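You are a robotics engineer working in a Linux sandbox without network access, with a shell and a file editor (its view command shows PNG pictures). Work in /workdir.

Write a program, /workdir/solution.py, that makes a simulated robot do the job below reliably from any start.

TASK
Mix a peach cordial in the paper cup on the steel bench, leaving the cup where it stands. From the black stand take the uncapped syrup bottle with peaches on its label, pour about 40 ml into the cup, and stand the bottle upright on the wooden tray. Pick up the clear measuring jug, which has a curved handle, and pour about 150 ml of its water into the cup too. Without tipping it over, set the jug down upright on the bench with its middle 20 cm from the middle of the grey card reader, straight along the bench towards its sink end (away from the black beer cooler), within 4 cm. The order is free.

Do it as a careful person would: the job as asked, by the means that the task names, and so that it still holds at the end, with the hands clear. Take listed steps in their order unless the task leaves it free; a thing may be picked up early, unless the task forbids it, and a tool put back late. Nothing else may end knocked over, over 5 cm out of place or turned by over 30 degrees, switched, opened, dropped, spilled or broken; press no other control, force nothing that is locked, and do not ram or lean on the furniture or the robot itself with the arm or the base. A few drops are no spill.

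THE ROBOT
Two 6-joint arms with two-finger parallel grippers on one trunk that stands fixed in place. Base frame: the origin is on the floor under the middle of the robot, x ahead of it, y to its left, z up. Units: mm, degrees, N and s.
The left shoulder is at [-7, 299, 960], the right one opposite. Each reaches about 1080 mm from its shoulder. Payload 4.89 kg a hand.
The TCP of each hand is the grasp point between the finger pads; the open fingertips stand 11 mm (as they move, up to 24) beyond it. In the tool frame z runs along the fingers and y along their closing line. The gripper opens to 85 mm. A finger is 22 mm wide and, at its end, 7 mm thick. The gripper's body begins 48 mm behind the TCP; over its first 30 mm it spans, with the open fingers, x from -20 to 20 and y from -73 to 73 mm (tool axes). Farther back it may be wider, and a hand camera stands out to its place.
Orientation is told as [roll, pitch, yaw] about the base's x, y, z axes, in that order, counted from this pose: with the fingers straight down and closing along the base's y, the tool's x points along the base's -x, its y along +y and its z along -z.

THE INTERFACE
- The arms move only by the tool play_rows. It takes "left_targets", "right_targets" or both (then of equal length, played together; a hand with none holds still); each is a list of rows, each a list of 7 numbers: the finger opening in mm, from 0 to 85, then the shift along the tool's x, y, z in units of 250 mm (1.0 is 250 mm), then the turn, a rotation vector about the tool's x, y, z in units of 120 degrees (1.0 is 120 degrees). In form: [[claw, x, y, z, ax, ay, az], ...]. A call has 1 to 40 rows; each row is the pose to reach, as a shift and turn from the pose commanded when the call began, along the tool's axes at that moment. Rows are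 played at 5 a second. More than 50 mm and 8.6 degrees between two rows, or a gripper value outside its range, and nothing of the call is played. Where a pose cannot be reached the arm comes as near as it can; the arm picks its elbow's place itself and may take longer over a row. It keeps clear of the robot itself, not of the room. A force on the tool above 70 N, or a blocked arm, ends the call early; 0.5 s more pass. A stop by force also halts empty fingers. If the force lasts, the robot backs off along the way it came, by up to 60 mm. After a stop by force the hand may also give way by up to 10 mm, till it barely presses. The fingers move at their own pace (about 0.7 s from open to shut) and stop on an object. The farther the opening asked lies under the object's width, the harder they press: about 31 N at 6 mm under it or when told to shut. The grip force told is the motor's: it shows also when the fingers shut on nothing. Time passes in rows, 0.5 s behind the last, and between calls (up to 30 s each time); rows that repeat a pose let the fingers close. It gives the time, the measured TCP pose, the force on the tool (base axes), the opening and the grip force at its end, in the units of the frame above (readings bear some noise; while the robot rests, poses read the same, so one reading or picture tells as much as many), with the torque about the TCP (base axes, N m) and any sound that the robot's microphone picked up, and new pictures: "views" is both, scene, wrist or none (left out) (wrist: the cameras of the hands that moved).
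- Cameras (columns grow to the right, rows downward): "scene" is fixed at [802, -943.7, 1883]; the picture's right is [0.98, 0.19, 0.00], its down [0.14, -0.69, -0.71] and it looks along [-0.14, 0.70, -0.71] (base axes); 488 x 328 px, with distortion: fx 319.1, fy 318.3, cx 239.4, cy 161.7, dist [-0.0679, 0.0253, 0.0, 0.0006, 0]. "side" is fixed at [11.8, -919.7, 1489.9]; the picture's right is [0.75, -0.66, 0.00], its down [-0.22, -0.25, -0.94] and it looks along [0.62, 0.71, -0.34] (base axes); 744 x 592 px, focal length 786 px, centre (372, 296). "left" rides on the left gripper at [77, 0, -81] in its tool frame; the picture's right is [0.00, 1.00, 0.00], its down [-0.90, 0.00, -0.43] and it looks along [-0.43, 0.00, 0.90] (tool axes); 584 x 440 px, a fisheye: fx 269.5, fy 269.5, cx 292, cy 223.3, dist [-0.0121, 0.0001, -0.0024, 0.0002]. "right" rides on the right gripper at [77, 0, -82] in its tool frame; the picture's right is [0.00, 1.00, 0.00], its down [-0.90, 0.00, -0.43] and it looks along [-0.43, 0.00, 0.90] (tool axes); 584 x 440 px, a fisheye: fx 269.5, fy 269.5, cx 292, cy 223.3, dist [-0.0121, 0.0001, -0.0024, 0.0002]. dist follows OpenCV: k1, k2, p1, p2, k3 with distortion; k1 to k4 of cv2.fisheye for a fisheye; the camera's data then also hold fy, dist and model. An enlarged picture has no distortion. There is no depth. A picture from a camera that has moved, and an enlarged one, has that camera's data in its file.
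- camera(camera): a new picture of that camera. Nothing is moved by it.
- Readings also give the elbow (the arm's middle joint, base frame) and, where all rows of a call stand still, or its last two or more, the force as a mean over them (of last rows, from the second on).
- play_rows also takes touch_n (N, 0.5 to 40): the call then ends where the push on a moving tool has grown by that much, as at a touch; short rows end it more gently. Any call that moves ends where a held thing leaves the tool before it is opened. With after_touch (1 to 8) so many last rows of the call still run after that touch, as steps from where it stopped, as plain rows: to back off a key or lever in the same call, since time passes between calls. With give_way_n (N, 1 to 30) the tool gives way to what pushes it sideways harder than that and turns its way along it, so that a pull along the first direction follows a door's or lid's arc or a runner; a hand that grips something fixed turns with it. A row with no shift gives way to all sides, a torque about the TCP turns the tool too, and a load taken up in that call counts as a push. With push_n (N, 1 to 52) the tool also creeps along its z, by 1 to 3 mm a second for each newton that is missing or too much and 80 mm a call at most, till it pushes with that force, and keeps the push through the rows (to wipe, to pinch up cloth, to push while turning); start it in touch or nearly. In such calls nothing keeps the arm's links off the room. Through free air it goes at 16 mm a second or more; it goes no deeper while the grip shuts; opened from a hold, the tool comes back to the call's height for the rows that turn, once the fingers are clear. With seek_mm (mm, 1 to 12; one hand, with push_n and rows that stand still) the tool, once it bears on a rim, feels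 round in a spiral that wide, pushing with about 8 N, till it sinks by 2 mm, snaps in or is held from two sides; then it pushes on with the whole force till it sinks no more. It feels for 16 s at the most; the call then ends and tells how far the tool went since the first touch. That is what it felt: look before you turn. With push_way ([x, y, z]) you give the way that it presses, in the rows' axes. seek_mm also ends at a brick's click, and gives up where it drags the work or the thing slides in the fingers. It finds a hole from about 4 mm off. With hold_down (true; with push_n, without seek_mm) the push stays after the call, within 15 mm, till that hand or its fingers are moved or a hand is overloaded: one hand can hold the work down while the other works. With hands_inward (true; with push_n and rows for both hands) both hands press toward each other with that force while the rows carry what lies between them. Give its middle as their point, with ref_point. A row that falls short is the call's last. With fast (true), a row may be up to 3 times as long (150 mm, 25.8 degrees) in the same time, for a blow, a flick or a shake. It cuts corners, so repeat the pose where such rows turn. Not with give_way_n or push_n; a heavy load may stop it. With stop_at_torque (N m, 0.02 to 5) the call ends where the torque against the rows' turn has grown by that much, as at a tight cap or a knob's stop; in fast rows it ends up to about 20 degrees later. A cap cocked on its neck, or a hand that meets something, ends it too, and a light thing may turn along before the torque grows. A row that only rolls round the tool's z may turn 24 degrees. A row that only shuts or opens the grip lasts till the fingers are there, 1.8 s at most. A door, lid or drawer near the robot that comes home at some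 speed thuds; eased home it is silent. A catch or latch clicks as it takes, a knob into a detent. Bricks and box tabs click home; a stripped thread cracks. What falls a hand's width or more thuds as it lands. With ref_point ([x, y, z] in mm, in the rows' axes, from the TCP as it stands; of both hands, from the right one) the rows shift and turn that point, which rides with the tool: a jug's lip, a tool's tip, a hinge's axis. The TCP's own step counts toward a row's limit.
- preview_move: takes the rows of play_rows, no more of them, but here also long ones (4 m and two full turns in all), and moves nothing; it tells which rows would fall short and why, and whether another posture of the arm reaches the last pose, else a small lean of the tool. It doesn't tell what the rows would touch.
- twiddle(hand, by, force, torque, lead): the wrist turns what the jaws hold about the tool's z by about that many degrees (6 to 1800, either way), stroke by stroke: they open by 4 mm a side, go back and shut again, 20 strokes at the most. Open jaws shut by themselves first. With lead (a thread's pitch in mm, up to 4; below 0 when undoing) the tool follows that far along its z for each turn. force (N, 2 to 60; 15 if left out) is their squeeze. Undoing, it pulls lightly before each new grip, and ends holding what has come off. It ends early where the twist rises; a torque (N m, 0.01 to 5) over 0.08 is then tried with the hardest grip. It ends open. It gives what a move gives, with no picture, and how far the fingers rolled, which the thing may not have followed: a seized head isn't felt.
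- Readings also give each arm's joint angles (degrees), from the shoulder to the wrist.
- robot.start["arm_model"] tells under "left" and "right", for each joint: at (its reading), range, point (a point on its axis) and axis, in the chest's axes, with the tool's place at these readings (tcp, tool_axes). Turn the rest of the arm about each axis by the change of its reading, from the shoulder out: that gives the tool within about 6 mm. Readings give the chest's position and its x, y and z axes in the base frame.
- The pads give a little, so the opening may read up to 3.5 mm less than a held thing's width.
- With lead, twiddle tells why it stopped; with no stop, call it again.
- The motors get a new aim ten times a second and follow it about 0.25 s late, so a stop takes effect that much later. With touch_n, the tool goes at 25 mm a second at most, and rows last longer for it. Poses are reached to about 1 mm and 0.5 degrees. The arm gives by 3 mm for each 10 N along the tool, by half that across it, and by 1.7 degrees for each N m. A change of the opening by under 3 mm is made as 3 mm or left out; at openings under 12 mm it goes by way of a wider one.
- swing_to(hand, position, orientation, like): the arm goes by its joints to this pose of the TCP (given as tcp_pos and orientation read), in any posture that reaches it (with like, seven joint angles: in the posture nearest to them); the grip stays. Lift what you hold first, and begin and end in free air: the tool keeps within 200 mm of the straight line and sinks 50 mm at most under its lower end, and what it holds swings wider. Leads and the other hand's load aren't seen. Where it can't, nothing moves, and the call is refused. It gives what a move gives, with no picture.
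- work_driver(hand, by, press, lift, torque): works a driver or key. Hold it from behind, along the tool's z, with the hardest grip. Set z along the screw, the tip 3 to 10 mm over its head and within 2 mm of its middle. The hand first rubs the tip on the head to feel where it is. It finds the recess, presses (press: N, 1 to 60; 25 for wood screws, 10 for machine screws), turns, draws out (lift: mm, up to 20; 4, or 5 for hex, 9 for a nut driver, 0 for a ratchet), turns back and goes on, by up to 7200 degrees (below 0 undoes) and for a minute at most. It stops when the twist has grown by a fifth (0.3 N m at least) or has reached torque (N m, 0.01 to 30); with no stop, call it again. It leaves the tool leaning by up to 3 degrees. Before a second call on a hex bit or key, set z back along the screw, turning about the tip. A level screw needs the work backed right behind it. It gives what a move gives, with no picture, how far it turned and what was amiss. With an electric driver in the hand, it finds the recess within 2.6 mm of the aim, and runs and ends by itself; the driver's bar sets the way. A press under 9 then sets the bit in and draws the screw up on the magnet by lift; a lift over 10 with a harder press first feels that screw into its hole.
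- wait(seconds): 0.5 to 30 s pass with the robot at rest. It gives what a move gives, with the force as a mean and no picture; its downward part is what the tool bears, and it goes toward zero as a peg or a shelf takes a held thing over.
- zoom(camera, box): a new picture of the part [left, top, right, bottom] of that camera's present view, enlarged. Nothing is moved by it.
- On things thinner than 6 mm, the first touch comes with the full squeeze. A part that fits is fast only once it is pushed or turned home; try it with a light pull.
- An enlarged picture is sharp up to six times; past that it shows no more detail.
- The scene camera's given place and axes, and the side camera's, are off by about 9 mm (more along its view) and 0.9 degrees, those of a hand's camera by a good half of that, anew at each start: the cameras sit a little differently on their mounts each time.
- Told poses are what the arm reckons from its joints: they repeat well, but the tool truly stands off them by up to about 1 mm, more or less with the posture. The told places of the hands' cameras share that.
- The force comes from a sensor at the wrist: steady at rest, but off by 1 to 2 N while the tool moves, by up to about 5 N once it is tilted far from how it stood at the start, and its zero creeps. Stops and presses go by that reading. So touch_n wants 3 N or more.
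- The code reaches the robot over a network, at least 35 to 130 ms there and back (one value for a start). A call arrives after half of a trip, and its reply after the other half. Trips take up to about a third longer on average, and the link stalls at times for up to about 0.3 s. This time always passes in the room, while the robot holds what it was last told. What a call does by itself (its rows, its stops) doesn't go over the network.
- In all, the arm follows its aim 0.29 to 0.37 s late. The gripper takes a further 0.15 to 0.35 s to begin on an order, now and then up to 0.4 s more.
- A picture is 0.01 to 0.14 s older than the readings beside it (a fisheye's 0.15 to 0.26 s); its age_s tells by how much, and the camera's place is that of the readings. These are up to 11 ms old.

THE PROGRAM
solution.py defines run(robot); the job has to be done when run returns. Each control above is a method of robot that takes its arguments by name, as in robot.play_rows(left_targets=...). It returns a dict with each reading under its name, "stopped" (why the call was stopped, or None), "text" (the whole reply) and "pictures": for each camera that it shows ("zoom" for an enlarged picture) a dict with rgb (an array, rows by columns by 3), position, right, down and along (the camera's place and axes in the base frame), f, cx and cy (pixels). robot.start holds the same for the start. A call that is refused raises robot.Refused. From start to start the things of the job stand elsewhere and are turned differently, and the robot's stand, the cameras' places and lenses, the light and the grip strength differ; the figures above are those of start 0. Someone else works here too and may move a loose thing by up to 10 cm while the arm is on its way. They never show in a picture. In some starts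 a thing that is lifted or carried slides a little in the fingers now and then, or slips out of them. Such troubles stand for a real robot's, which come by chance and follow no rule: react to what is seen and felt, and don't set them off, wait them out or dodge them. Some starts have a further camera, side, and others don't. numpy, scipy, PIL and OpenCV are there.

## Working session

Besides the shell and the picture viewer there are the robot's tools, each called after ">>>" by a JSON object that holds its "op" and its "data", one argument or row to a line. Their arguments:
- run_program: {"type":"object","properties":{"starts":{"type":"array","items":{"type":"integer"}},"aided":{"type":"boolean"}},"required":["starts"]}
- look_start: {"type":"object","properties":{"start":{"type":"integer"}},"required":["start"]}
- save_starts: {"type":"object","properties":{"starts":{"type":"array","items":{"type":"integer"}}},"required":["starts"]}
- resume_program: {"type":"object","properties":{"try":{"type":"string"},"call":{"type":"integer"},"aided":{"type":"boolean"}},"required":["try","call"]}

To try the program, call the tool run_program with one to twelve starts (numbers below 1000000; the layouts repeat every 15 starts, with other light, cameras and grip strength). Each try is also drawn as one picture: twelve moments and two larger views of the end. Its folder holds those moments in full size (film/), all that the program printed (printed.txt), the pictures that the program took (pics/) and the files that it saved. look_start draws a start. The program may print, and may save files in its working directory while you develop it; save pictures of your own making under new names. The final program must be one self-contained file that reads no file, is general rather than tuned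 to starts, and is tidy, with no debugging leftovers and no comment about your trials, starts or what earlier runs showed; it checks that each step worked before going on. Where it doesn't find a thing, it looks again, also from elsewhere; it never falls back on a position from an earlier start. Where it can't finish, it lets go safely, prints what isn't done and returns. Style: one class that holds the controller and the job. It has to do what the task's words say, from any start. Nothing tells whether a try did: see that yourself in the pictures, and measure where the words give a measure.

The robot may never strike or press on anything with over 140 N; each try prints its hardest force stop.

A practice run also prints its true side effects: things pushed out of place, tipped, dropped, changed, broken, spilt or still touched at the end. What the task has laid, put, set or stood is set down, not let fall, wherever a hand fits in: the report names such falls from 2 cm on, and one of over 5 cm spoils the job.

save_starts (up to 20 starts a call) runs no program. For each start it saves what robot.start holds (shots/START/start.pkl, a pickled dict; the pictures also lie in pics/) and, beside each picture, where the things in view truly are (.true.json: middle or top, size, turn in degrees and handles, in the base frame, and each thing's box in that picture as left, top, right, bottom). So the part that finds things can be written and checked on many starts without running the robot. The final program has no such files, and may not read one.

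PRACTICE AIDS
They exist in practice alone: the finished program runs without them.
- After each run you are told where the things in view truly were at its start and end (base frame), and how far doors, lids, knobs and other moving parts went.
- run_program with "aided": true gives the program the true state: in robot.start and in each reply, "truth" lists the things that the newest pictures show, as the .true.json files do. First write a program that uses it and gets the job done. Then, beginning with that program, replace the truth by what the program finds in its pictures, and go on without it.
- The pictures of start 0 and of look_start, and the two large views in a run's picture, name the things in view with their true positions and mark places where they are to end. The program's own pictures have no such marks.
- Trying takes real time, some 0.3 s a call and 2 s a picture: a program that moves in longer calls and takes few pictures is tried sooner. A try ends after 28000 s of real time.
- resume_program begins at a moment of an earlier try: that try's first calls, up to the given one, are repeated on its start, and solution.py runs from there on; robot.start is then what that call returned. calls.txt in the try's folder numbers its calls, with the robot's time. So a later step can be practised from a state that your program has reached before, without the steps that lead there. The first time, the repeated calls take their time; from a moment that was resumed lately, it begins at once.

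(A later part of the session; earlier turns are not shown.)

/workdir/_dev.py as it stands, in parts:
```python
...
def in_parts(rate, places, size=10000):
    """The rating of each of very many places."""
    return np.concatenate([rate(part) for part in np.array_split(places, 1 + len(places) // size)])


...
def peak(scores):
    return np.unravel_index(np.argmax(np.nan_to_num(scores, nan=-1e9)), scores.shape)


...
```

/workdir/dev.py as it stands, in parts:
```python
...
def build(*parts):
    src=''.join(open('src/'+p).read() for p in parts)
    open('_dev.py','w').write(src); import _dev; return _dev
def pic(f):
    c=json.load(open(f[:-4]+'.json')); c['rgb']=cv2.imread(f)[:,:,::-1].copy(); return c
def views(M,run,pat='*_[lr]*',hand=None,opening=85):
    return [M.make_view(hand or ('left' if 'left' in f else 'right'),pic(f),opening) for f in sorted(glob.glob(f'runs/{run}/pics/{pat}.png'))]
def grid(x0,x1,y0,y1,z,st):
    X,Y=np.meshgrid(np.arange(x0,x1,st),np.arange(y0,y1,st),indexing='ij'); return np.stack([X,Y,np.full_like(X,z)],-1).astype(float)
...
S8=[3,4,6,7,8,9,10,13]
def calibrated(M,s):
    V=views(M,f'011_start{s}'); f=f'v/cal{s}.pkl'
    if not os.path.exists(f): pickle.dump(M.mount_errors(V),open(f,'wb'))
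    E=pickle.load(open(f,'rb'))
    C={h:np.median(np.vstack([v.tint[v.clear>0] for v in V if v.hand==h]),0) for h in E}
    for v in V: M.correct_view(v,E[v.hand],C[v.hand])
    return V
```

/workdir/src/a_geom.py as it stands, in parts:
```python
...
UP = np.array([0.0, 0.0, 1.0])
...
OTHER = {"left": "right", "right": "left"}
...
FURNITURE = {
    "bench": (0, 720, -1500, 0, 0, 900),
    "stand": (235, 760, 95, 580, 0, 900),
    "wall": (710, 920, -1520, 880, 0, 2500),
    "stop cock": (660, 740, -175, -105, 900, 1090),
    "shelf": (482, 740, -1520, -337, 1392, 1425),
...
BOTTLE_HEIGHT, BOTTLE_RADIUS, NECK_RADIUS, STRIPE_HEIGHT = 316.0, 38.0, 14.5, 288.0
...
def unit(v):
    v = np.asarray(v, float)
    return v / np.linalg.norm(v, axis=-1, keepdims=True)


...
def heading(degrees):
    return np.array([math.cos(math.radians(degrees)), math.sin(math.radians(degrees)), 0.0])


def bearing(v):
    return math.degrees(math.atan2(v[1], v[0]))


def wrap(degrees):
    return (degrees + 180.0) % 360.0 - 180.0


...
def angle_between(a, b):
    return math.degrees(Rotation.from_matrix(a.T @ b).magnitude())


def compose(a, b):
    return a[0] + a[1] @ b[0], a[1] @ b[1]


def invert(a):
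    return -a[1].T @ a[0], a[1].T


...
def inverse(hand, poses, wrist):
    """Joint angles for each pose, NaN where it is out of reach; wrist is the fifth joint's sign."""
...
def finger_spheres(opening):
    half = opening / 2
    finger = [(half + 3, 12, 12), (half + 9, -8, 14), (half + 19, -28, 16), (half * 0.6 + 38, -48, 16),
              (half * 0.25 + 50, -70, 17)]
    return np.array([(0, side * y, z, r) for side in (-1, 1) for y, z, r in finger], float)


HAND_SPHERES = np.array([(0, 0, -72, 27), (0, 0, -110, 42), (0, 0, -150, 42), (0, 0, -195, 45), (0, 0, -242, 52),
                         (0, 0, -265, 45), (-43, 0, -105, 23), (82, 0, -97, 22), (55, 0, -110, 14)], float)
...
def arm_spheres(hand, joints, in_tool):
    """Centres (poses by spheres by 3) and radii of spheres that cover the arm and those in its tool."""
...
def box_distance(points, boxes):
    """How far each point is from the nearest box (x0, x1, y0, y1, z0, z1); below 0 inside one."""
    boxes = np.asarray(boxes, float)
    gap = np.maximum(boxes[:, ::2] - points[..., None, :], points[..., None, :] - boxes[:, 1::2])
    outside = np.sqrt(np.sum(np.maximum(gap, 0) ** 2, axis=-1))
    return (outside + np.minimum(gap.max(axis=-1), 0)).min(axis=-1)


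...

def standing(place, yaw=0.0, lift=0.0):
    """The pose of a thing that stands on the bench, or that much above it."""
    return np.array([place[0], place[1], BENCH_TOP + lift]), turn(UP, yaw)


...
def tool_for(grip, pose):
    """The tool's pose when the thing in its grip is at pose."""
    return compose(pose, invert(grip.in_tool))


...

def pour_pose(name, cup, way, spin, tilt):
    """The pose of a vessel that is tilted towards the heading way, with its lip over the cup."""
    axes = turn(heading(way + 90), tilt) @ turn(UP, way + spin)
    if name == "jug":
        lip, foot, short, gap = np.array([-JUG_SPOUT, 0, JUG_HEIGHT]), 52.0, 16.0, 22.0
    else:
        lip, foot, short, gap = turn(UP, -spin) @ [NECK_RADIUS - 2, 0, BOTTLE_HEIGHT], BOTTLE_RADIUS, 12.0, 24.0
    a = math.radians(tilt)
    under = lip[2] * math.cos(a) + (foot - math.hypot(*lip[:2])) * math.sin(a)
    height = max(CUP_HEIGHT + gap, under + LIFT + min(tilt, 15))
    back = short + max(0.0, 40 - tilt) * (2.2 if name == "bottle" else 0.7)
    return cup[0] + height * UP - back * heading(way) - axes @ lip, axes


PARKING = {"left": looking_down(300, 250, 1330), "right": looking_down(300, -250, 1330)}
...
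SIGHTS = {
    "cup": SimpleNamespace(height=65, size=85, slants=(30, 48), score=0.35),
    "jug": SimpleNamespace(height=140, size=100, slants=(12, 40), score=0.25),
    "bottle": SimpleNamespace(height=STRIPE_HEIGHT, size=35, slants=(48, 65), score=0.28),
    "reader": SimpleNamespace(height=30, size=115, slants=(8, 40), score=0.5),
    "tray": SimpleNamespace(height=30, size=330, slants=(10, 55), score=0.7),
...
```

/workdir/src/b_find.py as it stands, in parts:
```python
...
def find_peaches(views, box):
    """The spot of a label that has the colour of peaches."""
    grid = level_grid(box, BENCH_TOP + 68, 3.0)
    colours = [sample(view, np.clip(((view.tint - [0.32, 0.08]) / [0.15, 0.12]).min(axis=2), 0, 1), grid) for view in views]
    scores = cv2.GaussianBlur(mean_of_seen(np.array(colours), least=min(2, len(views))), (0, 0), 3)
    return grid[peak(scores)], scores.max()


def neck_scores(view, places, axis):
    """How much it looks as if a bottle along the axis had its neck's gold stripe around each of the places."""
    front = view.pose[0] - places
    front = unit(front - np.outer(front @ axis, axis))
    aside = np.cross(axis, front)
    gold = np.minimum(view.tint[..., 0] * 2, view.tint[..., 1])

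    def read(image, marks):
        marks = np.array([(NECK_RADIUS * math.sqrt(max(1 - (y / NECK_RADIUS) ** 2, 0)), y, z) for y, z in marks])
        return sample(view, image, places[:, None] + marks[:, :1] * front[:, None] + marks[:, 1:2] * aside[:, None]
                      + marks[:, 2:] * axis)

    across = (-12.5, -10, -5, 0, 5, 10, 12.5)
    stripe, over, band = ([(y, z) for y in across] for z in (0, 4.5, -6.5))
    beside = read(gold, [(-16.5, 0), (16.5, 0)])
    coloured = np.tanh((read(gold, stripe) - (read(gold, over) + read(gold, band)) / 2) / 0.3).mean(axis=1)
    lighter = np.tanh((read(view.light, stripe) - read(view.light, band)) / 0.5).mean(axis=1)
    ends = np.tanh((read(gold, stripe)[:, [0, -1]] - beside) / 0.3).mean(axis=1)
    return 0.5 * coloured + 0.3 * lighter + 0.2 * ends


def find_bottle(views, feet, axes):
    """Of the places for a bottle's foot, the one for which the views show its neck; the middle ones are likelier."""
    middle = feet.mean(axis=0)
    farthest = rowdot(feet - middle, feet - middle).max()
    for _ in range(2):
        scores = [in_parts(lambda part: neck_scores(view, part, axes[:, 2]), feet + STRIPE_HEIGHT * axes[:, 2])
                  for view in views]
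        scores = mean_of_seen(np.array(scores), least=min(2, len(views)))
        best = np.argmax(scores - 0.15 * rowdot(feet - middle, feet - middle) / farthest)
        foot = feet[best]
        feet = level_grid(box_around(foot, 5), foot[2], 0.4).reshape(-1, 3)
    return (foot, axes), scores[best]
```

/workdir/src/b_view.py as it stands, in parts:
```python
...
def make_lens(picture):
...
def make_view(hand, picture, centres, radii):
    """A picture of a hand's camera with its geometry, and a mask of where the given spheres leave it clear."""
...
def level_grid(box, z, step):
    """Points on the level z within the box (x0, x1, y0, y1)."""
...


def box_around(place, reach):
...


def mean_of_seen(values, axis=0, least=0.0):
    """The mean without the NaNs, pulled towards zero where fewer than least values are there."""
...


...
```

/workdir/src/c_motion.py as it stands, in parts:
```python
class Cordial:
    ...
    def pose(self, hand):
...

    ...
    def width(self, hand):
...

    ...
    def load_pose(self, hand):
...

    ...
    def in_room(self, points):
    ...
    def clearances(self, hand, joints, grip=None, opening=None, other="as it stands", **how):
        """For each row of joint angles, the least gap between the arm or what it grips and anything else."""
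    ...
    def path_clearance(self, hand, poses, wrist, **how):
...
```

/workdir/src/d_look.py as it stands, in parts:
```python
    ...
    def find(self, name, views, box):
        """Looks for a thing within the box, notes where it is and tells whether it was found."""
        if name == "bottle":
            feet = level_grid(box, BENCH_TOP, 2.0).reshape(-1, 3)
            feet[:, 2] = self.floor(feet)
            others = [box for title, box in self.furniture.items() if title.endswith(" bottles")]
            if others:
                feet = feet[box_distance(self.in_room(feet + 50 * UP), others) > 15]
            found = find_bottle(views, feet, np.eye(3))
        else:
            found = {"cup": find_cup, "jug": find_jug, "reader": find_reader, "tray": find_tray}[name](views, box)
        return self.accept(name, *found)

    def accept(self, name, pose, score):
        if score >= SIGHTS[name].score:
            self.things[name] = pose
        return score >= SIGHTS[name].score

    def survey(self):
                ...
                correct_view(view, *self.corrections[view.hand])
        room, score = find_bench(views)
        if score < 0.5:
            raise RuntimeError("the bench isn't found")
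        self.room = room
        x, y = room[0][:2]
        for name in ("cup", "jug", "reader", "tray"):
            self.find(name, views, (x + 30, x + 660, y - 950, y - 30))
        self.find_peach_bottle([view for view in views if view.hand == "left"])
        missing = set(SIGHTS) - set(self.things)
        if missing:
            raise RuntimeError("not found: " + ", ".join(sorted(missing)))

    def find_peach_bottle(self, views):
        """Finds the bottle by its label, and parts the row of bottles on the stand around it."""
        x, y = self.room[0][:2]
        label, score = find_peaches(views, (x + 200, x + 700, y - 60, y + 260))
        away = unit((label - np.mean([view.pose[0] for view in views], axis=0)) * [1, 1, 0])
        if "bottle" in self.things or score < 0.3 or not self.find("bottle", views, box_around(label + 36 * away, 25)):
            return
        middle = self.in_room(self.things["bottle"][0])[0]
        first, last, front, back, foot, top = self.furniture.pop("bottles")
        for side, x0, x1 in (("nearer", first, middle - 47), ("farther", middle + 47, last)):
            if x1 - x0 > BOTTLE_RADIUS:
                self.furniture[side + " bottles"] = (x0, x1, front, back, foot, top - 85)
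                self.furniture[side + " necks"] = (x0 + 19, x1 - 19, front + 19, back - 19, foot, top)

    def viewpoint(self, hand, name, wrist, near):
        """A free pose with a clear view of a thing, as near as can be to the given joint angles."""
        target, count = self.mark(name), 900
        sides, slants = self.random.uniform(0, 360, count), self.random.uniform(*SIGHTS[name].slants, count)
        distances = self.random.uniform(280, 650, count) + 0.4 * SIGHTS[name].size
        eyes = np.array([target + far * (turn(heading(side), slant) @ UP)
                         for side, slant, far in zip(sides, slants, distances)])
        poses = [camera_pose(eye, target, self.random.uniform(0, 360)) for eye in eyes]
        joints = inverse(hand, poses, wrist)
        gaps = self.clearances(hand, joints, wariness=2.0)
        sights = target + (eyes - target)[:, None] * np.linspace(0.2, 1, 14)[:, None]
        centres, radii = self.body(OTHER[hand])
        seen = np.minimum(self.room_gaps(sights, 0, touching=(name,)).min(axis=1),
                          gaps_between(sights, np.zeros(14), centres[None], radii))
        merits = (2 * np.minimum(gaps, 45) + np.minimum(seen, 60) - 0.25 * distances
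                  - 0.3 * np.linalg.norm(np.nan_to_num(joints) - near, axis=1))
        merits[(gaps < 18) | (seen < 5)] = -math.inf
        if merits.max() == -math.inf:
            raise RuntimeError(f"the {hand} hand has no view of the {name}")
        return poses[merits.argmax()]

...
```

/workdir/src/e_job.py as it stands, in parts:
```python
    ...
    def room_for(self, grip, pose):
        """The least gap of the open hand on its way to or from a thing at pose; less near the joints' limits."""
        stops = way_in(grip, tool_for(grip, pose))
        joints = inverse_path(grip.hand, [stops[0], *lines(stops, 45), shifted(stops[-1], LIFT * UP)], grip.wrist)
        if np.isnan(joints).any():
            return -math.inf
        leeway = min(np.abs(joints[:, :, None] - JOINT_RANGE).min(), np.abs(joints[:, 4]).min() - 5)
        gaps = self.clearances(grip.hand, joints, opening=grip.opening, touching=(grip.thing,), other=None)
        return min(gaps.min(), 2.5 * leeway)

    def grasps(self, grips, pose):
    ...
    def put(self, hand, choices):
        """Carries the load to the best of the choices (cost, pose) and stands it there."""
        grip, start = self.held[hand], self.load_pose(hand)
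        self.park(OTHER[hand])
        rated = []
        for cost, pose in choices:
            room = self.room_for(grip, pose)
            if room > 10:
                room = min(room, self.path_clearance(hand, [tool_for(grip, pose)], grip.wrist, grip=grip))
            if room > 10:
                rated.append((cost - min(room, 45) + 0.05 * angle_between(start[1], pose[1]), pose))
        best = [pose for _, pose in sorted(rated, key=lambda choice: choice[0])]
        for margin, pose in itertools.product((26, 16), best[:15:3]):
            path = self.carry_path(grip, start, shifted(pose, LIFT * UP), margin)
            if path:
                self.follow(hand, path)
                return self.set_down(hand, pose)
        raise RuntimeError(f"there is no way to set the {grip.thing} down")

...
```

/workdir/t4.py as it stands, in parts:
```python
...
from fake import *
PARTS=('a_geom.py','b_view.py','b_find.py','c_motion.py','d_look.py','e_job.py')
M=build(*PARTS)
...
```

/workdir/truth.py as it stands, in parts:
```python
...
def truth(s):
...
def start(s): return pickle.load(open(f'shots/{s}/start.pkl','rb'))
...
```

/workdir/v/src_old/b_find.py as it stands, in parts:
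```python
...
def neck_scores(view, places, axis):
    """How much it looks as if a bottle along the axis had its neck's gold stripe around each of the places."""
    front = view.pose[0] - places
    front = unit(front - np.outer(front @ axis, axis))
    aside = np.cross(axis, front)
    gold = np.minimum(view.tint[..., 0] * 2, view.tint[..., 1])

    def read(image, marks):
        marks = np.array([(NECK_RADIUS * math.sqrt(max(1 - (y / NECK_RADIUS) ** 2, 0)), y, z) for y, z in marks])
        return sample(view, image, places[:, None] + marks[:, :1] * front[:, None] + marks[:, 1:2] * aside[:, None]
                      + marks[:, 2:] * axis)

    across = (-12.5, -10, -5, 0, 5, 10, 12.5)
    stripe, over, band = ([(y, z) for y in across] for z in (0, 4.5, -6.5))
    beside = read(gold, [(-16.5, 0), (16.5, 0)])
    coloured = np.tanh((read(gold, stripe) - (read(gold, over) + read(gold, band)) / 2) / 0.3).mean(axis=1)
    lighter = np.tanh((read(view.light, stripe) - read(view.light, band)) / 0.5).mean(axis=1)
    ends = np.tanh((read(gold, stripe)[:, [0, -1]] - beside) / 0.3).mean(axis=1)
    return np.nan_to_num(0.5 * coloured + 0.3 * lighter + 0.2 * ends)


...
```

```bash
cd /workdir; python - <<'E'
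def sub(f,a,b):
    s=open('/workdir/src/'+f).read(); assert s.count(a)==1,(f,a); open('/workdir/src/'+f,'w').write(s.replace(a,b))
sub('e_job.py','''        gaps = self.clearances(grip.hand, joints, opening=grip.opening, touching=(grip.thing,), other=None)
''','''        gaps = self.clearances(grip.hand, joints, opening=grip.opening, touching=(grip.thing,),
                               other=parked_body(OTHER[grip.hand]))
''')
sub('a_geom.py','''def pour_pose(''','''@functools.cache
def parked_body(hand):
    centres, radii = arm_spheres(hand, inverse(hand, [PARKING[hand]], 1), finger_spheres(85))
    return centres[0], radii


def pour_pose(''')
sub('e_job.py','''            room = self.room_for(grip, pose)
            if room > 10:
                room = min(room, self.path_clearance(hand, [tool_for(grip, pose)], grip.wrist, grip=grip))
            if room > 10:
                rated.append((cost - min(room, 45) + 0.05 * angle_between(start[1], pose[1]), pose))
''','''            room = self.room_for(grip, pose)
            if room > 10:
                joints = inverse(hand, [tool_for(grip, pose)], grip.wrist)
                room = min(room, self.clearances(hand, joints, grip)[0])
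            if room > 10:
                rated.append((cost - min(room, 45) + 0.08 * np.linalg.norm(joints - self.joints(hand)), pose))
''')
E
cat > src/z_debug.py <<'E'


import time as _time
np.set_printoptions(precision=1,suppress=True,linewidth=200,legacy='1.25')
_N={'peach syrup bottle':'bottle','paper cup':'cup','serving tray':'tray','measuring jug':'jug'}
_T={}
def _tp(t):
    p=np.array(t.get('centre') or t['top'],float)
    if t['name']=='measuring jug': p=p-14.7*heading(t['yaw'])
    return p
def _say(s,*a): print(f"[{s.state['clock']:.0f}]",*a)
def _wrap(name,after=None,before=None):
    f=getattr(Cordial,name)
    def g(s,*a,**k):
        if before: before(s,*a,**k)
        r=f(s,*a,**k)
        if after: after(s,r,*a,**k)
        return r
    g.__name__=name; setattr(Cordial,name,g)
def _note(s,r,reply):
    if reply.get('stopped') and 'as much as was asked' not in reply['stopped']: _say(s,'STOP',reply['stopped'][:150])
    if 'ound' in reply.get('text',''): _say(s,'SOUND',[l for l in reply['text'].split('\n') if 'sound' in l.lower()])
    for t in reply.get('truth') or []:
        n=_N.get(t['name'])
        if not n: continue
        held=[h for h in s.held if s.held[h].thing==n]
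        if held:
            P=s.load_pose(held[0]); c=compose(P,(np.array([0,0,158.]) if n=='bottle' else np.array([14.7,0,72.]),np.eye(3)))[0]
            d=(np.array(t['centre'])-c)@P[1]; k='slid'+n
            if np.linalg.norm(d-_T.get(k,np.zeros(3)))>4: _say(s,'IN HAND',n,d,'tilt',t['tilt'],'told',round(math.degrees(math.acos(min(1,P[1][2,2])))),'z',round(P[0][2]-900),'w',s.width(held[0])); _T[k]=d
        else:
            _T.pop('slid'+n,None)
            if n in _T and (np.linalg.norm(_tp(t)-_tp(_T[n]))>2.5 or abs(t.get('tilt',0)-_T[n].get('tilt',0))>2):
                _say(s,'MOVED',n,_tp(_T[n]),'->',_tp(t),'yaw',_T[n]['yaw'],t['yaw'],'tilt',t.get('tilt'),'tcp dist',[round(np.linalg.norm(s.pose(h)[0]-_tp(_T[n]))) for h in OTHER])
        _T[n]=t
_wrap('note',_note)
def _acc(s,r,name,pose,score):
    e=''
    if pose is not None:
        e=f"{pose[0][:2]} {bearing(pose[1][:,0]):.0f}"
        if name in _T: e+=f" err {(pose[0]-_tp(_T[name]))[:2]}"+(f" {wrap(bearing(pose[1][:,0])-_T[name]['yaw']):.0f}" if name in('jug','tray') else '')
    _say(s,'see',name,f'{score:.2f}',e,'' if r else 'REJECTED')
_wrap('accept',_acc)
_wrap('pick',lambda s,r,g:_say(s,'picked',g[0].thing,g[0].hand,'w',s.width(g[0].hand),'N',round(s.weight,1)))
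_wrap('release',None,lambda s,h:_say(s,'release',h,s.load_pose(h)[0] if h in s.held else '',s.width(h)))
_wrap('bring_to_cup',lambda s,r:_say(s,'way',s.pouring.way,s.pouring.spin))
_cl=cup_level; _L={}
def cup_level(*a):
    r=_cl(*a); _L['r']=r; return r
_wrap('read_cup',lambda s,r:print(f"  {s.state['clock']:.1f} t{s.pouring.tilt:.1f} {'-' if r is None else round(r,1)} ({_L['r'][0]:.1f} {_L['r'][1]:.2f})",end=';'))
_wrap('sip',lambda s,*a:print())
_wrap('stop_pouring',lambda s,*a:print())
_wrap('survey',lambda s,r:_say(s,'room',s.room[0],round(bearing(s.room[1][:,0]),1),'cpu',round(_time.process_time())))
_wrap('run',lambda s,r:_say(s,'end cpu',round(_time.process_time())))
E
cat > mk.sh <<'E'
cd /workdir; cat src/a_geom.py src/b_view.py src/b_find.py src/c_motion.py src/d_look.py src/e_job.py $(for x in "$@"; do echo src/$x.py; done) > solution.py; python -m py_compile solution.py && wc -l solution.py
E
sh mk.sh z_debug; export OMP_NUM_THREADS=1; timeout 300 python t4.py 0 2 8 | cut -c1-330
```

```text
1613 solution.py
== 2
Done: 44 ml of syrup and 163 ml of water.
    699 rows 13 s carry18z30 | put bottle [635. 260.] 20 room 96 | carry12z30 | way 260,90 | carry56z90 | put bottle [ 998. -336.] -20 room 47 | carry37z30 | way 180,180 | carry31z30 | put jug [ 581. -267.] -20 room 51
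== 8
Done: 44 ml of syrup and 163 ml of water.
    696 rows 56 s carry32z30 | put bottle [675. -20.] 0 room 95 | carry11z30 | way 160,-90 | carry39z90 | put bottle [ 925. -469.] 30 room 48 | carry42z30 | way 330,180 | carry58z30 | put jug [605. -36.] 90 room 11
```

>>> {"op": "run_program", "data": {
  "starts": [0],
  "aided": true
}}

```text
start 0: the program ran to its end; ended at 234 s after 158 calls; force stops 0; side effects: none; picture: runs/012_start0/film.png
truly, at the start (base frame, mm): peach syrup bottle middle [766.0, 381.0, 1058.0], turned -48.0 degrees; paper cup middle [699.0, 121.0, 956.0], turned 103.0 degrees; serving tray top [960.0, -475.0, 909.0], turned -90.0 degrees; measuring jug middle [590.0, -212.0, 972.0], turned 4.0 degrees; steel work bench top [770.0, -510.0, 900.0], turned -90.0 degrees
truly, at the end (base frame, mm): peach syrup bottle middle [766.0, 381.0, 1058.0], turned -48.0 degrees; paper cup middle [699.0, 121.0, 956.0], turned 103.0 degrees; serving tray top [960.0, -475.0, 909.0], turned -90.0 degrees; measuring jug middle [590.0, -212.0, 972.0], turned 4.0 degrees; steel work bench top [770.0, -510.0, 900.0], turned -90.0 degrees; chilled water tap handle middle [553.0, 548.0, 1339.0], turned to 0.0 degrees (shut 0.0, open 48.0); water flow lever middle [585.0, 513.0, 1274.0], turned to 80.0 degrees (shut 0.0, open 90.0)
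truly, parts that move: chilled water tap handle turns from 0 (shut) to 48 (open) degrees: 0 at the start, 0 to 0 on the way, 0 at the end; water flow lever turns from 0 (shut) to 90 (open) degrees: 80 at the start, 80 to 80 on the way, 80 at the end; card reader cancel key slides from 0 (shut) to 2 (open) mm: -0 at the start, -0 to -0 on the way, -0 at the end; card reader enter key slides from 0 (shut) to 2 (open) mm: -0 at the start, -0 to -0 on the way, -0 at the end; card reader zero key slides from 0 (shut) to 2 (open) mm: -0 at the start, -0 to -0 on the way, -0 at the end; card reader nine key slides from 0 (shut) to 2 (open) mm: -0 at the start, -0 to -0 on the way, -0 at the end; card reader eight key slides from 0 (shut) to 2 (open) mm: -0 at the start, -0 to -0 on the way, -0 at the end; card reader six key slides from 0 (shut) to 2 (open) mm: -0 at the start, -0 to -0 on the way, -0 at the end
[37] see cup 0.76 [700.8 122.5] 0 err [1.8 1.5] 
[37] see jug 0.55 [ 575.7 -211.8] 4 err [0.4 1.2] -0 
[37] see reader 0.76 [697. -86.] 2 
[37] see tray 0.84 [ 963.9 -474.1] 90 err [3.9 0.9] 180 
[37] see bottle 0.21 [766.3 381.5] 0 err [0.3 0.5] REJECTED
survey: not found: bottle
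[78] see cup 0.75 [701.4 122.3] 0 err [2.4 1.3] 
[78] see jug 0.48 [ 575.7 -211.9] 4 err [0.3 1.1] -0 
[78] see reader 0.74 [697. -87.] 2 
[78] see tray 0.84 [ 964.7 -474.1] 89 err [4.7 0.9] 179 
[78] see bottle 0.21 [766.5 381.5] 0 err [0.5 0.5] REJECTED
survey: not found: bottle
[120] see cup 0.77 [701.2 121.4] 0 err [2.2 0.4] 
[120] see jug 0.53 [ 575.5 -212.2] 4 err [0.1 0.8] -0 
[120] see reader 0.77 [697. -88.] 2 
[120] see tray 0.87 [ 965.8 -475.5] 91 err [ 5.8 -0.5] -179 
[120] see bottle 0.20 [767.1 381.2] 0 err [1.1 0.2] REJECTED
survey: not found: bottle
[158] see cup 0.81 [702.1 121. ] 0 err [ 3.1 -0. ] 
[158] see jug 0.52 [ 575.6 -211.8] 4 err [0.3 1.2] -0 
[158] see reader 0.78 [697. -87.] 2 
[158] see tray 0.85 [ 966.  -474.7] 90 err [6.  0.3] 180 
[158] see bottle 0.20 [765.7 381.1] 0 err [-0.3  0.1] REJECTED
survey: not found: bottle
[197] see cup 0.67 [700.8 122.9] 0 err [1.8 1.9] 
[197] see jug 0.54 [ 575.5 -211.6] 4 err [0.2 1.4] -0 
[197] see reader 0.77 [697. -87.] 0 
[197] see tray 0.82 [ 964.5 -478.1] 90 err [ 4.5 -3.1] 180 
[197] see bottle 0.20 [766.  381.3] 0 err [0.  0.3] REJECTED
survey: not found: bottle
[234] see cup 0.73 [700.5 122.7] 0 err [1.5 1.7] 
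[234] see jug 0.44 [ 575.4 -211.7] 4 err [0.1 1.4] -0 
[234] see reader 0.78 [697. -88.] 0 
[234] see tray 0.82 [ 964.6 -474.5] 90 err [4.6 0.5] 180 
[234] see bottle 0.20 [766.  380.7] 0 err [-0.  -0.3] REJECTED
survey: not found: bottle
Not done: survey, add syrup, stand bottle on tray, add water, stand jug by reader, clear hands
[234] end cpu 51
```

```bash
cd /workdir; python - <<'E'
s=open('dev.py').read()
a=s.index('def views('); b=s.index('def grid(')
s=s[:a]+'''def view(M,f,hand=None,opening=85,mount=None):
    p=pic(f); L=M.make_lens(p); mount=mount or L.pose; tool=M.compose(mount,M.invert((M.CAMERA_PLACE,M.CAMERA_AXES)))
    own=np.vstack([M.finger_spheres(opening),[(12,s*(opening/4+14),-50,21) for s in(-1,1)],M.HAND_SPHERES[:1]])
    v=M.make_view(hand or ('left' if 'left' in f else 'right'),p,tool[0]+own[:,:3]@tool[1].T,own[:,3]+1); v.mount=mount; return v
def views(M,run,pat='*_[lr]*',hand=None,opening=85):
    return [view(M,f,hand,opening) for f in sorted(glob.glob(f'runs/{run}/pics/{pat}.png'))]
'''+s[b:]
open('dev.py','w').write(s)
def sub(f,a,b):
    s=open('/workdir/src/'+f).read(); assert s.count(a)==1,(f,a); open('/workdir/src/'+f,'w').write(s.replace(a,b))
sub('b_find.py','scores = mean_of_seen(np.array(scores), least=min(2, len(views)))\n        best','scores = np.sort(np.nan_to_num(scores), axis=0)[-2:].mean(axis=0)\n        best')
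E
cat > t3.py <<'E'
from dev import *
from truth import truth
M=build('a_geom.py','b_view.py','b_find.py')
for s in S8:
    V=calibrated(M,s); T=truth(s); B=np.array(T['peach syrup bottle']['centre']); L=[v for v in V if v.hand=='left'][1:]
    x,y=B[0]-356,B[1]-141
    label,sc=M.find_peaches(L,(x + 200, x + 700, y - 60, y + 260)); away=M.unit((label-np.mean([v.pose[0] for v in L],0))*[1,1,0])
    feet=M.level_grid(M.box_around(label+36*away,25),900,2.).reshape(-1,3); p,q=M.find_bottle(L,feet,np.eye(3))
    print(s,len(L),round(sc,2),(label+36*away-B)[:2],(p[0]-B)[:2],round(q,2),[round(M.find_bottle([v],feet,np.eye(3))[1],2) for v in L])
E
python t3.py
```

```text
3 4 0.69 [ 0.9 -4.2] [-0.7 -1.8] 0.22 [np.float32(0.0), np.float32(0.0), np.float32(0.0), np.float32(0.44)]
4 4 0.61 [ 5.9 -7. ] [ 1.9 -4.6] 0.19 [np.float32(0.0), np.float32(0.0), np.float32(0.0), np.float32(0.39)]
6 4 0.6 [ 4.6 -6.8] [0.6 0. ] 0.24 [np.float32(0.0), np.float32(0.0), np.float32(0.48), np.float32(0.19)]
7 4 0.55 [ 1.4 -6.4] [-1.8 -1.2] 0.23 [np.float32(0.0), np.float32(0.0), np.float32(0.47), np.float32(0.22)]
8 4 0.45 [ 1.5 -5. ] [-0.9 -5.8] 0.22 [np.float32(0.0), np.float32(0.0), np.float32(0.0), np.float32(0.44)]
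9 4 0.63 [ 2.9 -3.9] [ 0.5 -1.9] 0.22 [np.float32(0.0), np.float32(0.0), np.float32(0.0), np.float32(0.44)]
10 4 0.54 [-2.5  4.9] [-0.1  1.7] 0.22 [np.float32(0.0), np.float32(0.0), np.float32(0.0), np.float32(0.44)]
13 4 0.65 [ 0.7 -1.1] [-0.1 -0.7] 0.18 [np.float32(0.0), np.float32(0.0), np.float32(0.0), np.float32(0.35)]
```

```bash
cd /workdir; python - <<'E'
def sub(f,a,b):
    s=open('/workdir/src/'+f).read(); assert s.count(a)==1,(f,a); open('/workdir/src/'+f,'w').write(s.replace(a,b))
sub('b_find.py','''def find_bottle(views, feet, axes):
    """Of the places for a bottle's foot, the one for which the views show its neck;''','''def find_bottle(view, feet, axes):
    """Of the places for a bottle's foot, the one for which the view shows its neck;''')
sub('b_find.py','''        scores = [in_parts(lambda part: neck_scores(view, part, axes[:, 2]), feet + STRIPE_HEIGHT * axes[:, 2])
                  for view in views]
        scores = np.sort(np.nan_to_num(scores), axis=0)[-2:].mean(axis=0)
''','''        scores = in_parts(lambda part: neck_scores(view, part, axes[:, 2]), feet + STRIPE_HEIGHT * axes[:, 2])
''')
sub('b_find.py','return 0.5 * coloured + 0.3 * lighter + 0.2 * ends','return np.nan_to_num(0.5 * coloured + 0.3 * lighter + 0.2 * ends)')
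sub('b_find.py','''"""The spot of a label that has the colour of peaches."""''','''"""The bottle whose label has a spot with the colour of peaches."""''')
sub('b_find.py','''    return grid[peak(scores)], scores.max()


def neck''','''    spot = grid[peak(scores)]
    away = unit((spot - np.mean([view.pose[0] for view in views], axis=0)) * [1, 1, 0])
    return standing(spot + BOTTLE_RADIUS * away), scores.max()


def neck''')
sub('d_look.py','find_bottle(views, feet','find_bottle(views[0], feet')
s=open('src/d_look.py').read()
a=s.index('    def find_peach_bottle'); b=s.index('    def viewpoint')
s=s[:a]+s[b:]
s=s.replace('''        self.find_peach_bottle([view for view in views if view.hand == "left"])
''','''        self.accept("bottle", *find_peaches([view for view in views if view.hand == "left"],
                                            (x + 200, x + 700, y - 60, y + 260)))
''')
s=s.replace('''        if score >= SIGHTS[name].score:
            self.things[name] = pose
        return score >= SIGHTS[name].score
''','''        if score < SIGHTS[name].score:
            return False
        self.things[name] = pose
        if name == "bottle" and self.in_room(pose[0])[1] > 0:
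            self.furniture.pop("bottles", None)
            self.furniture.update(other_bottles(self.in_room(pose[0])))
        return True
''')
open('src/d_look.py','w').write(s)
sub('a_geom.py','''def standing(''','''def other_bottles(place):
    """Boxes for the bottles in the row on the stand, but for one that stands at the place in the room."""
    first, last, front, back, foot, top = FURNITURE["bottles"]
    parts = {"nearer": (first, place[0] - 47), "farther": (place[0] + 47, last)}
    boxes = {}
    for side, (x0, x1) in parts.items():
        if x1 - x0 > BOTTLE_RADIUS:
            boxes[side + " bottles"] = (x0, x1, front, back, foot, top - 85)
            boxes[side + " necks"] = (x0 + 19, x1 - 19, front + 19, back - 19, foot, top)
    return boxes


def standing(''')
sub('d_look.py','''if name == "bottle" and self.in_room(pose[0])[1] > 0:''','''if name == "bottle" and box_distance(self.in_room(pose[0] + UP), [FURNITURE["bottles"]]) < 0:''')
E
sh mk.sh z_debug
```

```text
1616 solution.py
```

>>> {"op": "run_program", "data": {
  "starts": [0],
  "aided": true
}}

```text
start 0: the program ran to its end; ended at 652 s after 447 calls; force stops 0; side effects: none; picture: runs/013_start0/film.png
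truly, at the start (base frame, mm): peach syrup bottle middle [766.0, 381.0, 1058.0], turned -48.0 degrees; paper cup middle [699.0, 121.0, 956.0], turned 103.0 degrees; serving tray top [960.0, -475.0, 909.0], turned -90.0 degrees; measuring jug middle [590.0, -212.0, 972.0], turned 4.0 degrees; steel work bench top [770.0, -510.0, 900.0], turned -90.0 degrees
truly, at the end (base frame, mm): peach syrup bottle middle [961.0, -475.0, 1067.0], turned -72.0 degrees; paper cup middle [698.0, 121.0, 956.0], turned 103.0 degrees; serving tray top [960.0, -475.0, 909.0], turned -90.0 degrees; measuring jug middle [700.0, -293.0, 972.0], turned -52.0 degrees; steel work bench top [770.0, -510.0, 900.0], turned -90.0 degrees; chilled water tap handle middle [553.0, 548.0, 1339.0], turned to 0.0 degrees (shut 0.0, open 48.0); water flow lever middle [585.0, 513.0, 1274.0], turned to 80.0 degrees (shut 0.0, open 90.0)
truly, parts that move: chilled water tap handle turns from 0 (shut) to 48 (open) degrees: 0 at the start, 0 to 0 on the way, 0 at the end; water flow lever turns from 0 (shut) to 90 (open) degrees: 80 at the start, 80 to 80 on the way, 80 at the end; card reader cancel key slides from 0 (shut) to 2 (open) mm: -0 at the start, -0 to -0 on the way, -0 at the end; card reader enter key slides from 0 (shut) to 2 (open) mm: -0 at the start, -0 to -0 on the way, -0 at the end; card reader zero key slides from 0 (shut) to 2 (open) mm: -0 at the start, -0 to -0 on the way, -0 at the end; card reader nine key slides from 0 (shut) to 2 (open) mm: -0 at the start, -0 to -0 on the way, -0 at the end; card reader eight key slides from 0 (shut) to 2 (open) mm: -0 at the start, -0 to -0 on the way, -0 at the end; card reader seven key slides from 0 (shut) to 2 (open) mm: -0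 at the start, -0 to -0 on the way, -0 at the end
.9] -9 
[473] see jug 0.31 [ 577.  -212.5] -5 err [1.7 0.6] -9 
[480] MOVED jug [ 574.3 -213.   972. ] -> [ 579.3 -211.8  973. ] yaw 4.0 3.0 tilt 0 tcp dist [646, 100]
[482] IN HAND jug [ 1.  11.2 -5.3] tilt 4 told 0 z 29 w 10.0
[483] picked jug right w 10.0 N 4.8
[487] see cup 0.92 [700.7 121.3] 0 err [1.7 0.3] 
[507] see cup 1.00 [699.4 119.3] 0 err [ 0.4 -1.7] 
[507] way 140 180
  513.0 t46.3 38.2 (19.2 0.99);  514.2 t54.3 39.0 (19.5 0.99);  515.2 t55.3 39.0 (19.5 0.99);  516.2 t56.3 39.5 (19.7 0.99);  517.2 t57.3 - (23.8 0.39);
  521.4 t48.1 45.9 (21.8 0.99);  522.6 t56.1 45.7 (21.7 1.00);  523.6 t57.1 45.9 (21.8 1.00);  524.6 t58.1 50.7 (23.3 0.96);  525.6 t59.1 59.2 (26.0 0.93);  526.6 t60.1 72.9 (30.2 0.97);  527.6 t61.1 88.9 (35.0 0.94);  528.7 t62.0 106.9 (40.2 0.98);  529.7 t62.6 120.5 (44.0 0.99);  530.9 t62.9 138.6 (48.9 0.98);  531.9 t63.1 148.4 (51.5 0.99);  532.9 t63.1 155.1 (53.2 1.00);  533.9 t63.2 160.1 (54.5 0.99);  535.0 t63.4 164.0 (55.5 1.00);  536.0 t63.6 168.6 (56.7 1.00);  537.0 t63.7 170.8 (57.2 1.00);  538.0 t63.9 171.8 (57.5 1.00);
  542.0 t54.9 173.8 (58.0 0.99);  543.2 t62.9 174.1 (58.1 0.99);  544.2 t63.1 174.8 (58.2 0.99);  545.2 t63.3 174.8 (58.3 0.99);  546.2 t63.6 175.8 (58.5 0.99);  547.2 t63.8 176.5 (58.7 0.99);  548.2 t64.0 178.8 (59.2 0.99);  549.2 t64.0 180.8 (59.8 0.99);  550.2 t64.1 181.8 (60.0 0.99);  551.3 t64.1 182.8 (60.2 0.99);  552.3 t64.2 183.8 (60.5 0.99);  553.3 t64.2 184.6 (60.7 0.99);  554.3 t64.2 184.8 (60.8 0.99);  555.3 t64.5 185.9 (61.0 0.99);
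  559.3 t55.3 187.9 (61.5 0.99);
[585] release right [ 692.4 -281.4  905.9] 10.0
[592] see jug 0.15 [ 695.9 -278. ] -44 err [-7.4 -2.1] 5 REJECTED
stand jug by reader: the jug isn't where it was
[595] see jug 0.99 [ 706.3 -275.4] -49 err [3.  0.5] -0 
[598] see jug 0.63 [ 705.6 -276.6] -48 err [ 2.2 -0.7] 1 
[604] see jug 0.30 [ 706.1 -275.6] -48 err [2.7 0.3] 1 
[611] MOVED jug [ 704.2 -274.1  972. ] -> [ 706.2 -276.1  973. ] yaw -48.0 -48.0 tilt 0 tcp dist [753, 99]
[614] picked jug right w 9.5 N 4.4
[626] release right [ 692.4 -282.4  904. ] 9.5
[629] MOVED jug [ 692.6 -284.7  974. ] -> [ 690.9 -281.4  972. ] yaw -50.0 -52.0 tilt 0 tcp dist [754, 96]
[633] see jug 0.64 [ 692.9 -281.7] -51 err [ 2.  -0.3] 1 
[638] see reader 0.00  REJECTED
[638] see reader 0.87 [703. -88.] 2 
[638] see reader 0.00  REJECTED
[644] see reader 0.82 [704. -87.] -2 
[648] see jug 0.96 [ 693.9 -281.1] -53 err [2.9 0.3] -1 
Done: 38 ml of syrup and 149 ml of water.
[652] end cpu 37
```

```bash
cd /workdir; head -c 9000 runs/013_start0/printed.txt | cut -c1-700
```

```text
[38] see cup 0.75 [700.2 122.4] 0 err [1.2 1.4] 
[38] see jug 0.54 [ 575.7 -212.2] 4 err [0.3 0.9] -0 
[38] see reader 0.77 [697. -88.] 0 
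[38] see tray 0.85 [ 965.9 -474.8] 90 err [5.9 0.2] -180 
[38] see bottle 0.52 [771.5 378.2] 0 err [ 5.5 -2.8] 
[38] room [411. 240.   0.] 0.0 cpu 11
[50] see bottle 0.81 [765.9 382.2] 0 err [-0.1  1.2] 
[52] see bottle 0.80 [765.3 382.4] 0 err [-0.7  1.4] 
[58] see bottle 0.79 [767.1 381.4] 0 err [1.1 0.4] 
[69] picked bottle left w 31.3 N 6.3
[83] release left [499.5 160.1 900.4] 31.3
[90] see bottle 0.86 [499.7 161.1] 0 err [1.7 1.1] 
[107] see bottle 0.82 [500.5 161.9] 0 err [2.5 1.9] 
[111] see bottle 0.85 [500.7 160.9] 0 err [2.7 0.9] 
[117] see bottle 0.85 [500.9 161.1] 0 err [2.9 1.1] 
[128] picked bottle right w 74.8 N 7.3
[133] see cup 1.00 [700.4 121.6] 0 err [1.4 0.6] 
[148] see cup 0.87 [698.1 121.8] 0 err [-0.9  0.8] 
[148] way 340 90
  155.4 t80.3 0.0 (12.0 0.20);  156.9 t88.3 0.0 (7.4 0.22);  157.9 t89.0 0.0 (12.3 0.19);  158.9 t89.7 0.0 (8.1 0.21);  159.9 t90.4 0.0 (12.5 0.19);  160.9 t91.1 0.0 (8.1 0.21);  161.9 t91.8 0.0 (7.4 0.21);  162.9 t92.5 0.0 (7.5 0.21);  163.9 t93.2 0.0 (12.0 0.20);  165.0 t93.9 0.0 (8.0 0.22);  166.0 t94.6 0.0 (7.6 0.22);  167.0 t95.3 0.0 (8.0 0.21);  168.0 t96.0 0.0 (7.8 0.21);  169.0 t96.7 0.0 (12.2 0.20);  170.1 t97.4 0.0 (8.3 0.21);  171.1 t98.1 0.0 (8.0 0.24);  172.1 t98.8 -4.5 (4.3 0.68);
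  176.1 t90.3 8.2 (8.9 0.57);  177.3 t98.3 8.9 (9.2 0.61);  178.3 t98.8 10.1 (9.6 0.76);  179.3 t99.3 16.5 (11.9 0.81);  180.3 t99.5 22.3 (13.9 0.79);  181.3 t99.5 28.8 (16.1 0.81);  182.3 t99.4 33.4 (17.7 0.83);
  186.3 t90.2 38.5 (19.3 0.67);
[221] release right [ 965.6 -473.8  909.4] 74.8
[228] see bottle 0.82 [ 966.6 -474. ] 0 err [2.6 0. ] 
[231] see tray 0.65 [ 964. -475.] 90 err [ 4. -0.] -180 REJECTED
[231] see tray 0.66 [ 966.2 -473. ] 91 err [6.2 2. ] -179 REJECTED
[235] see tray 0.60 [ 962.3 -474.6] 89 err [2.3 0.4] 179 REJECTED
[235] see tray 0.60 [ 962.9 -474.8] 90 err [2.9 0.2] 180 REJECTED
[239] see tray 0.65 [ 961.5 -474. ] 90 err [1.5 1. ] -180 REJECTED
[239] see tray 0.65 [ 962.  -474.4] 91 err [2.  0.6] -179 REJECTED
stand bottle on tray: the tray isn't found
[244] see bottle 0.82 [ 965.8 -475.2] 0 err [ 1.8 -1.2] 
[247] see bottle 0.82 [ 967.6 -474.6] 0 err [ 3.6 -0.6] 
[252] see bottle 0.85 [ 968.2 -475.2] 0 err [ 4.2 -1.2] 
[263] picked bottle right w 74.5 N 5.6
[275] IN HAND bottle [-4.5 -0.5 -0. ] tilt 1 told 0 z 9 w 74.5
stand bottle on tray: the bottle finds nothing to stand on
[287] release right [ 965.4 -473.9  909.2] 74.5
[294] see bottle 0.82 [ 964.8 -473.3] 0 err [ 3.8 -0.3] 
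[297] see tray 0.65 [ 961.5 -477.6] 90 err [ 1.5 -2.6] -180 REJECTED
[297] see tray 0.65 [ 961.1 -478.3] 90 err [ 1.1 -3.3] 180 REJECTED
[300] see tray 0.56 [ 964.3 -477.5] 89 err [ 4.3 -2.5] 179 REJECTED
[300] see tray 0.56 [ 964.5 -478. ] 89 err [ 4.5 -3. ] 179 REJECTED
[303] see tray 0.62 [ 962.2 -478.4] 92 err [ 2.2 -3.4] -178 REJECTED
[303] see tray 0.62 [ 962.1 -477.4] 91 err [ 2.1 -2.4] -179 REJECTED
stand bottle on tray: the tray isn't found
[307] see bottle 0.82 [ 964.8 -473.7] 0 err [ 3.8 -0.7] 
[310] see bottle 0.82 [ 963.8 -473.5] 0 err [ 2.8 -0.5] 
[315] see bottle 0.84 [ 964.8 -473.7] 0 err [ 3.8 -0.7] 
[326] picked bottle right w 73.6 N 6.3
[334] release right [ 965.9 -474.9  908.3] 73.6
[341] see bottle 0.82 [ 964.1 -475.1] 0 err [ 2.1 -1.1] 
[344] see tray 0.62 [ 962.5 -476.4] 90 err [ 2.5 -1.4] 180 REJECTED
[344] see tray 0.62 [ 962.2 -476.4] 90 err [ 2.2 -1.4] 180 REJECTED
[347] see tray 0.66 [ 962.  -476.2] 91 err [ 2.  -1.2] -179 REJECTED
[347] see tray 0.66 [ 962.3 -476.9] 92 err [ 2.3 -1.9] -178 REJECTED
[352] see tray 0.69 [ 960.8 -479.1] 90 err [ 0.8 -4.1] -180 REJECTED
[352] see tray 0.69 [ 960.6 -479.1] 90 err [ 0.6 -4.1] -180 REJECTED
stand bottle on tray: the tray isn't found
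[357] see bottle 0.83 [ 966.9 -475.1] 0 err [ 4.9 -1.1] 
[360] see bottle 0.82 [ 966.3 -474.5] 0 err [ 4.3 -0.5] 
[365] see bottle 0.85 [ 967.3 -475.1] 0 err [ 5.3 -1.1] 
[374] IN HAND bottle [-4.1  0.5  0.4] tilt 0 told 0 z 39 w 73.6
[376] picked bottle right w 73.6 N 5.9
[384] release right [ 966.1 -474.4  909. ] 73.6
[391] see bottle 0.83 [ 965.1 -474.6] 0 err [ 4.1 -0.6] 
[394] see tray 0.66 [ 961.2 -476.1] 90 err [ 1.2 -1.1] 180 REJECTED
[394] see tray 0.66 [ 960.9 -476.8] 89 err [ 0.9 -1.8] 179 REJECTED
[398] see tray 0.62 [ 962.  -476.8] 90 err [ 2.  -1.8] 180 REJECTED
[398] see tray 0.62 [ 962.6 -478.4] 90 err [ 2.6 -3.4] 180 REJECTED
[400] see tray 0.66 [ 962.7 -477.8] 90 err [ 2.7 -2.8] 180 REJECTED
[400] see tray 0.67 [ 962.7 -478.2] 90 err [ 2.7 -3.2] 180 REJECTED
stand bottle on tray: the tray isn't found
[404] see bottle 0.82 [ 964.7 -474.2] 0 err [ 3.7 -0.2] 
[407] see bottle 0.82 [ 964.1 -474.4] 0 err [ 3.1 -0.4] 
[412] see bottle 0.84 [ 964.7 -475. ] 0 err [ 3.7 -1. ] 
[422] IN HAND bottle [-4.1  0.5  0.4] tilt 0 told 0 z 39 w 73.3
[423] picked bottle right w 73.3 N 4.7
[431] release right [ 965.2 -475.   909.3] 73.3
[438] see bottle 0.82 [ 965.4 -475.2] 0 err [ 4.4 -0.2] 
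[441] see tray 0.69 [ 962.1 -474.1] 91 err [2.1 0.9] -179 REJECTED
[441] see tray 0.69 [ 962.6 -476.8] 90 err [ 2.6 -1.8] -180 REJECTED
[445] see tray 0.65 [ 960.8 -475.1] 91 err [ 0.8 -0.1] -179 REJECTED
[445] see tray 0.65 [ 960.1 -475.1] 91 err [ 0.1 -0.1] -179 REJECTED
[448] see tray 0.71 [ 961.5 -474.9] 90 err [1.5 0.1] -180 
[465] see jug 0.94 [ 576.6 -211.5] 3 err [1.2 1.5] -1 
[468] see jug 0.41 [ 577.4 -212.1] -5 err [2.  0.9] -9 
[473] see jug 0.31 [ 577.  -212.5] -5 err [1.7 0.6] -9 
[480] MOVED jug [ 574.3 -213.   972. ] -> [ 579.3 -211.8  973. ] yaw 4.0 3.0 tilt 0 tcp dist [646, 100]
[482] IN HAND jug [ 1.  11.2 -5.3] tilt 4 told 0 z 29 w 10.0
[483] picked jug right w 10.0 N 4.8
[487] see cup 0.92 [700.7 121.3] 0 err [1.7 0.3] 
[507] see cup 1.00 [699.4 119.3] 0 err [ 0.4 -1.7] 
[507] way 140 180
  513.0 t46.3 38.2 (19.2 0.99);  514.2 t54.3 39.0 (19.5 0.99);  515.2 t55.3 39.0 (19.5 0.99);  516.2 t56.3 39.5 (19.7 0.99);  517.2 t57.3 - (23.8 0.39);
  521.4 t48.1 45.9 (21.8 0.99);  522.6 t56.1 45.7 (21.7 1.00);  523.6 t57.1 45.9 (21.8 1.00);  524.6 t58.1 50.7 (23.3 0.96);  525.6 t59.1 59.2 (26.0 0.93);  526.6 t60.1 72.9 (30.2 0.97);  527.6 t61.1 88.9 (35.0 0.94);  528.7 t62.0 106.9 (40.2 0.98);  529.7 t62.6 120.5 (44.0 0.99);  530.9 t62.9 138.6 (48.9 0.98);  531.9 t63.1 148.4 (51.5 0.99);  532.9 t63.1 155.1 (53.2 1.00);  533.9 t63.2 160.1 (54.5 0.99);  535.0 t63.4 164.0 (55.5 1.00);  536.0 t63.6 168.6 (56.7 1.00);  537.0 t63.7 170.8 (57.2 1.00);  538.0 t63.9 171.8 (57.5 1.00);
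  542.0 t54.9 173.8 (58.0 0.99);  543.2 t62.9 174.1 (58.1 0.99);  544.2 t63.1 174.8 (58.2 0.99);  545.2 t63.3 174.8 (58.3 0.99);  546.2 t63.6 175.8 (58.5 0.99);  547.2 t63.8 176.5 (58.7 0.99);  548.2 t64.0 178.8 (59.2 0.99);  549.2 t64.0 180.8 (59.8 0.99);  550.2 t64.1 181.8 (60.0 0.99);  551.3 t64.1 182.8 (60.2 0.99);  552.3 t64.2 183.8 (60.5 0.99);  553.3 t64.2 184.6 (60.7 0.99);  554.3 t64.2 184.8 (60.8 0.99);  555.3 t64.5 185.9 (61.0 0.99);
  559.3 t55.3 187.9 (61.5 0.99);
[585] release right [ 692.4 -281.4  905.9] 10.0
[592] see jug 0.15 [ 695.9 -278. ] -44 err [-7.4 -2.1] 5 REJECTED
stand jug by reader: the jug isn't where it was
[595] see jug 0.99 [ 706.3 -275.4] -49 err [3.  0.5] -0 
[598] see jug 0.63 [ 705.6 -276.6] -48 err [ 2.2 -0.7] 1 
[604] see jug 0.30 [ 706.1 -275.6] -48 err [2.7 0.3] 1 
[611] MOVED jug [ 704.2 -274.1  972. ] -> [ 706.2 -276.1  973. ] yaw -48.0 -48.0 tilt 0 tcp dist [753, 99]
[614] picked jug right w 9.5 N 4.4
[626] release right [ 692.4 -282.4  904. ] 9.5
[629] MOVED jug [ 692.6 -284.7  974. ] -> [ 690.9 -281.4  972. ] yaw -50.0 -52.0 tilt 0 tcp dist [754, 96]
[633] see jug 0.64 [ 692.9 -281.7] -51 err [ 2.  -0.3] 1 
[638] see reader 0.00  REJECTED
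[638] see reader 0.87 [703. -88.] 2 
[638] see reader 0.00  REJECTED
[644] see reader 0.82 [704. -87.] -2 
[648] see jug 0.96 [ 693.9 -281.1] -53 err [2.9 0.3] -1 
Done: 38 ml of syrup and 149 ml of water.
[652] end cpu 37
```

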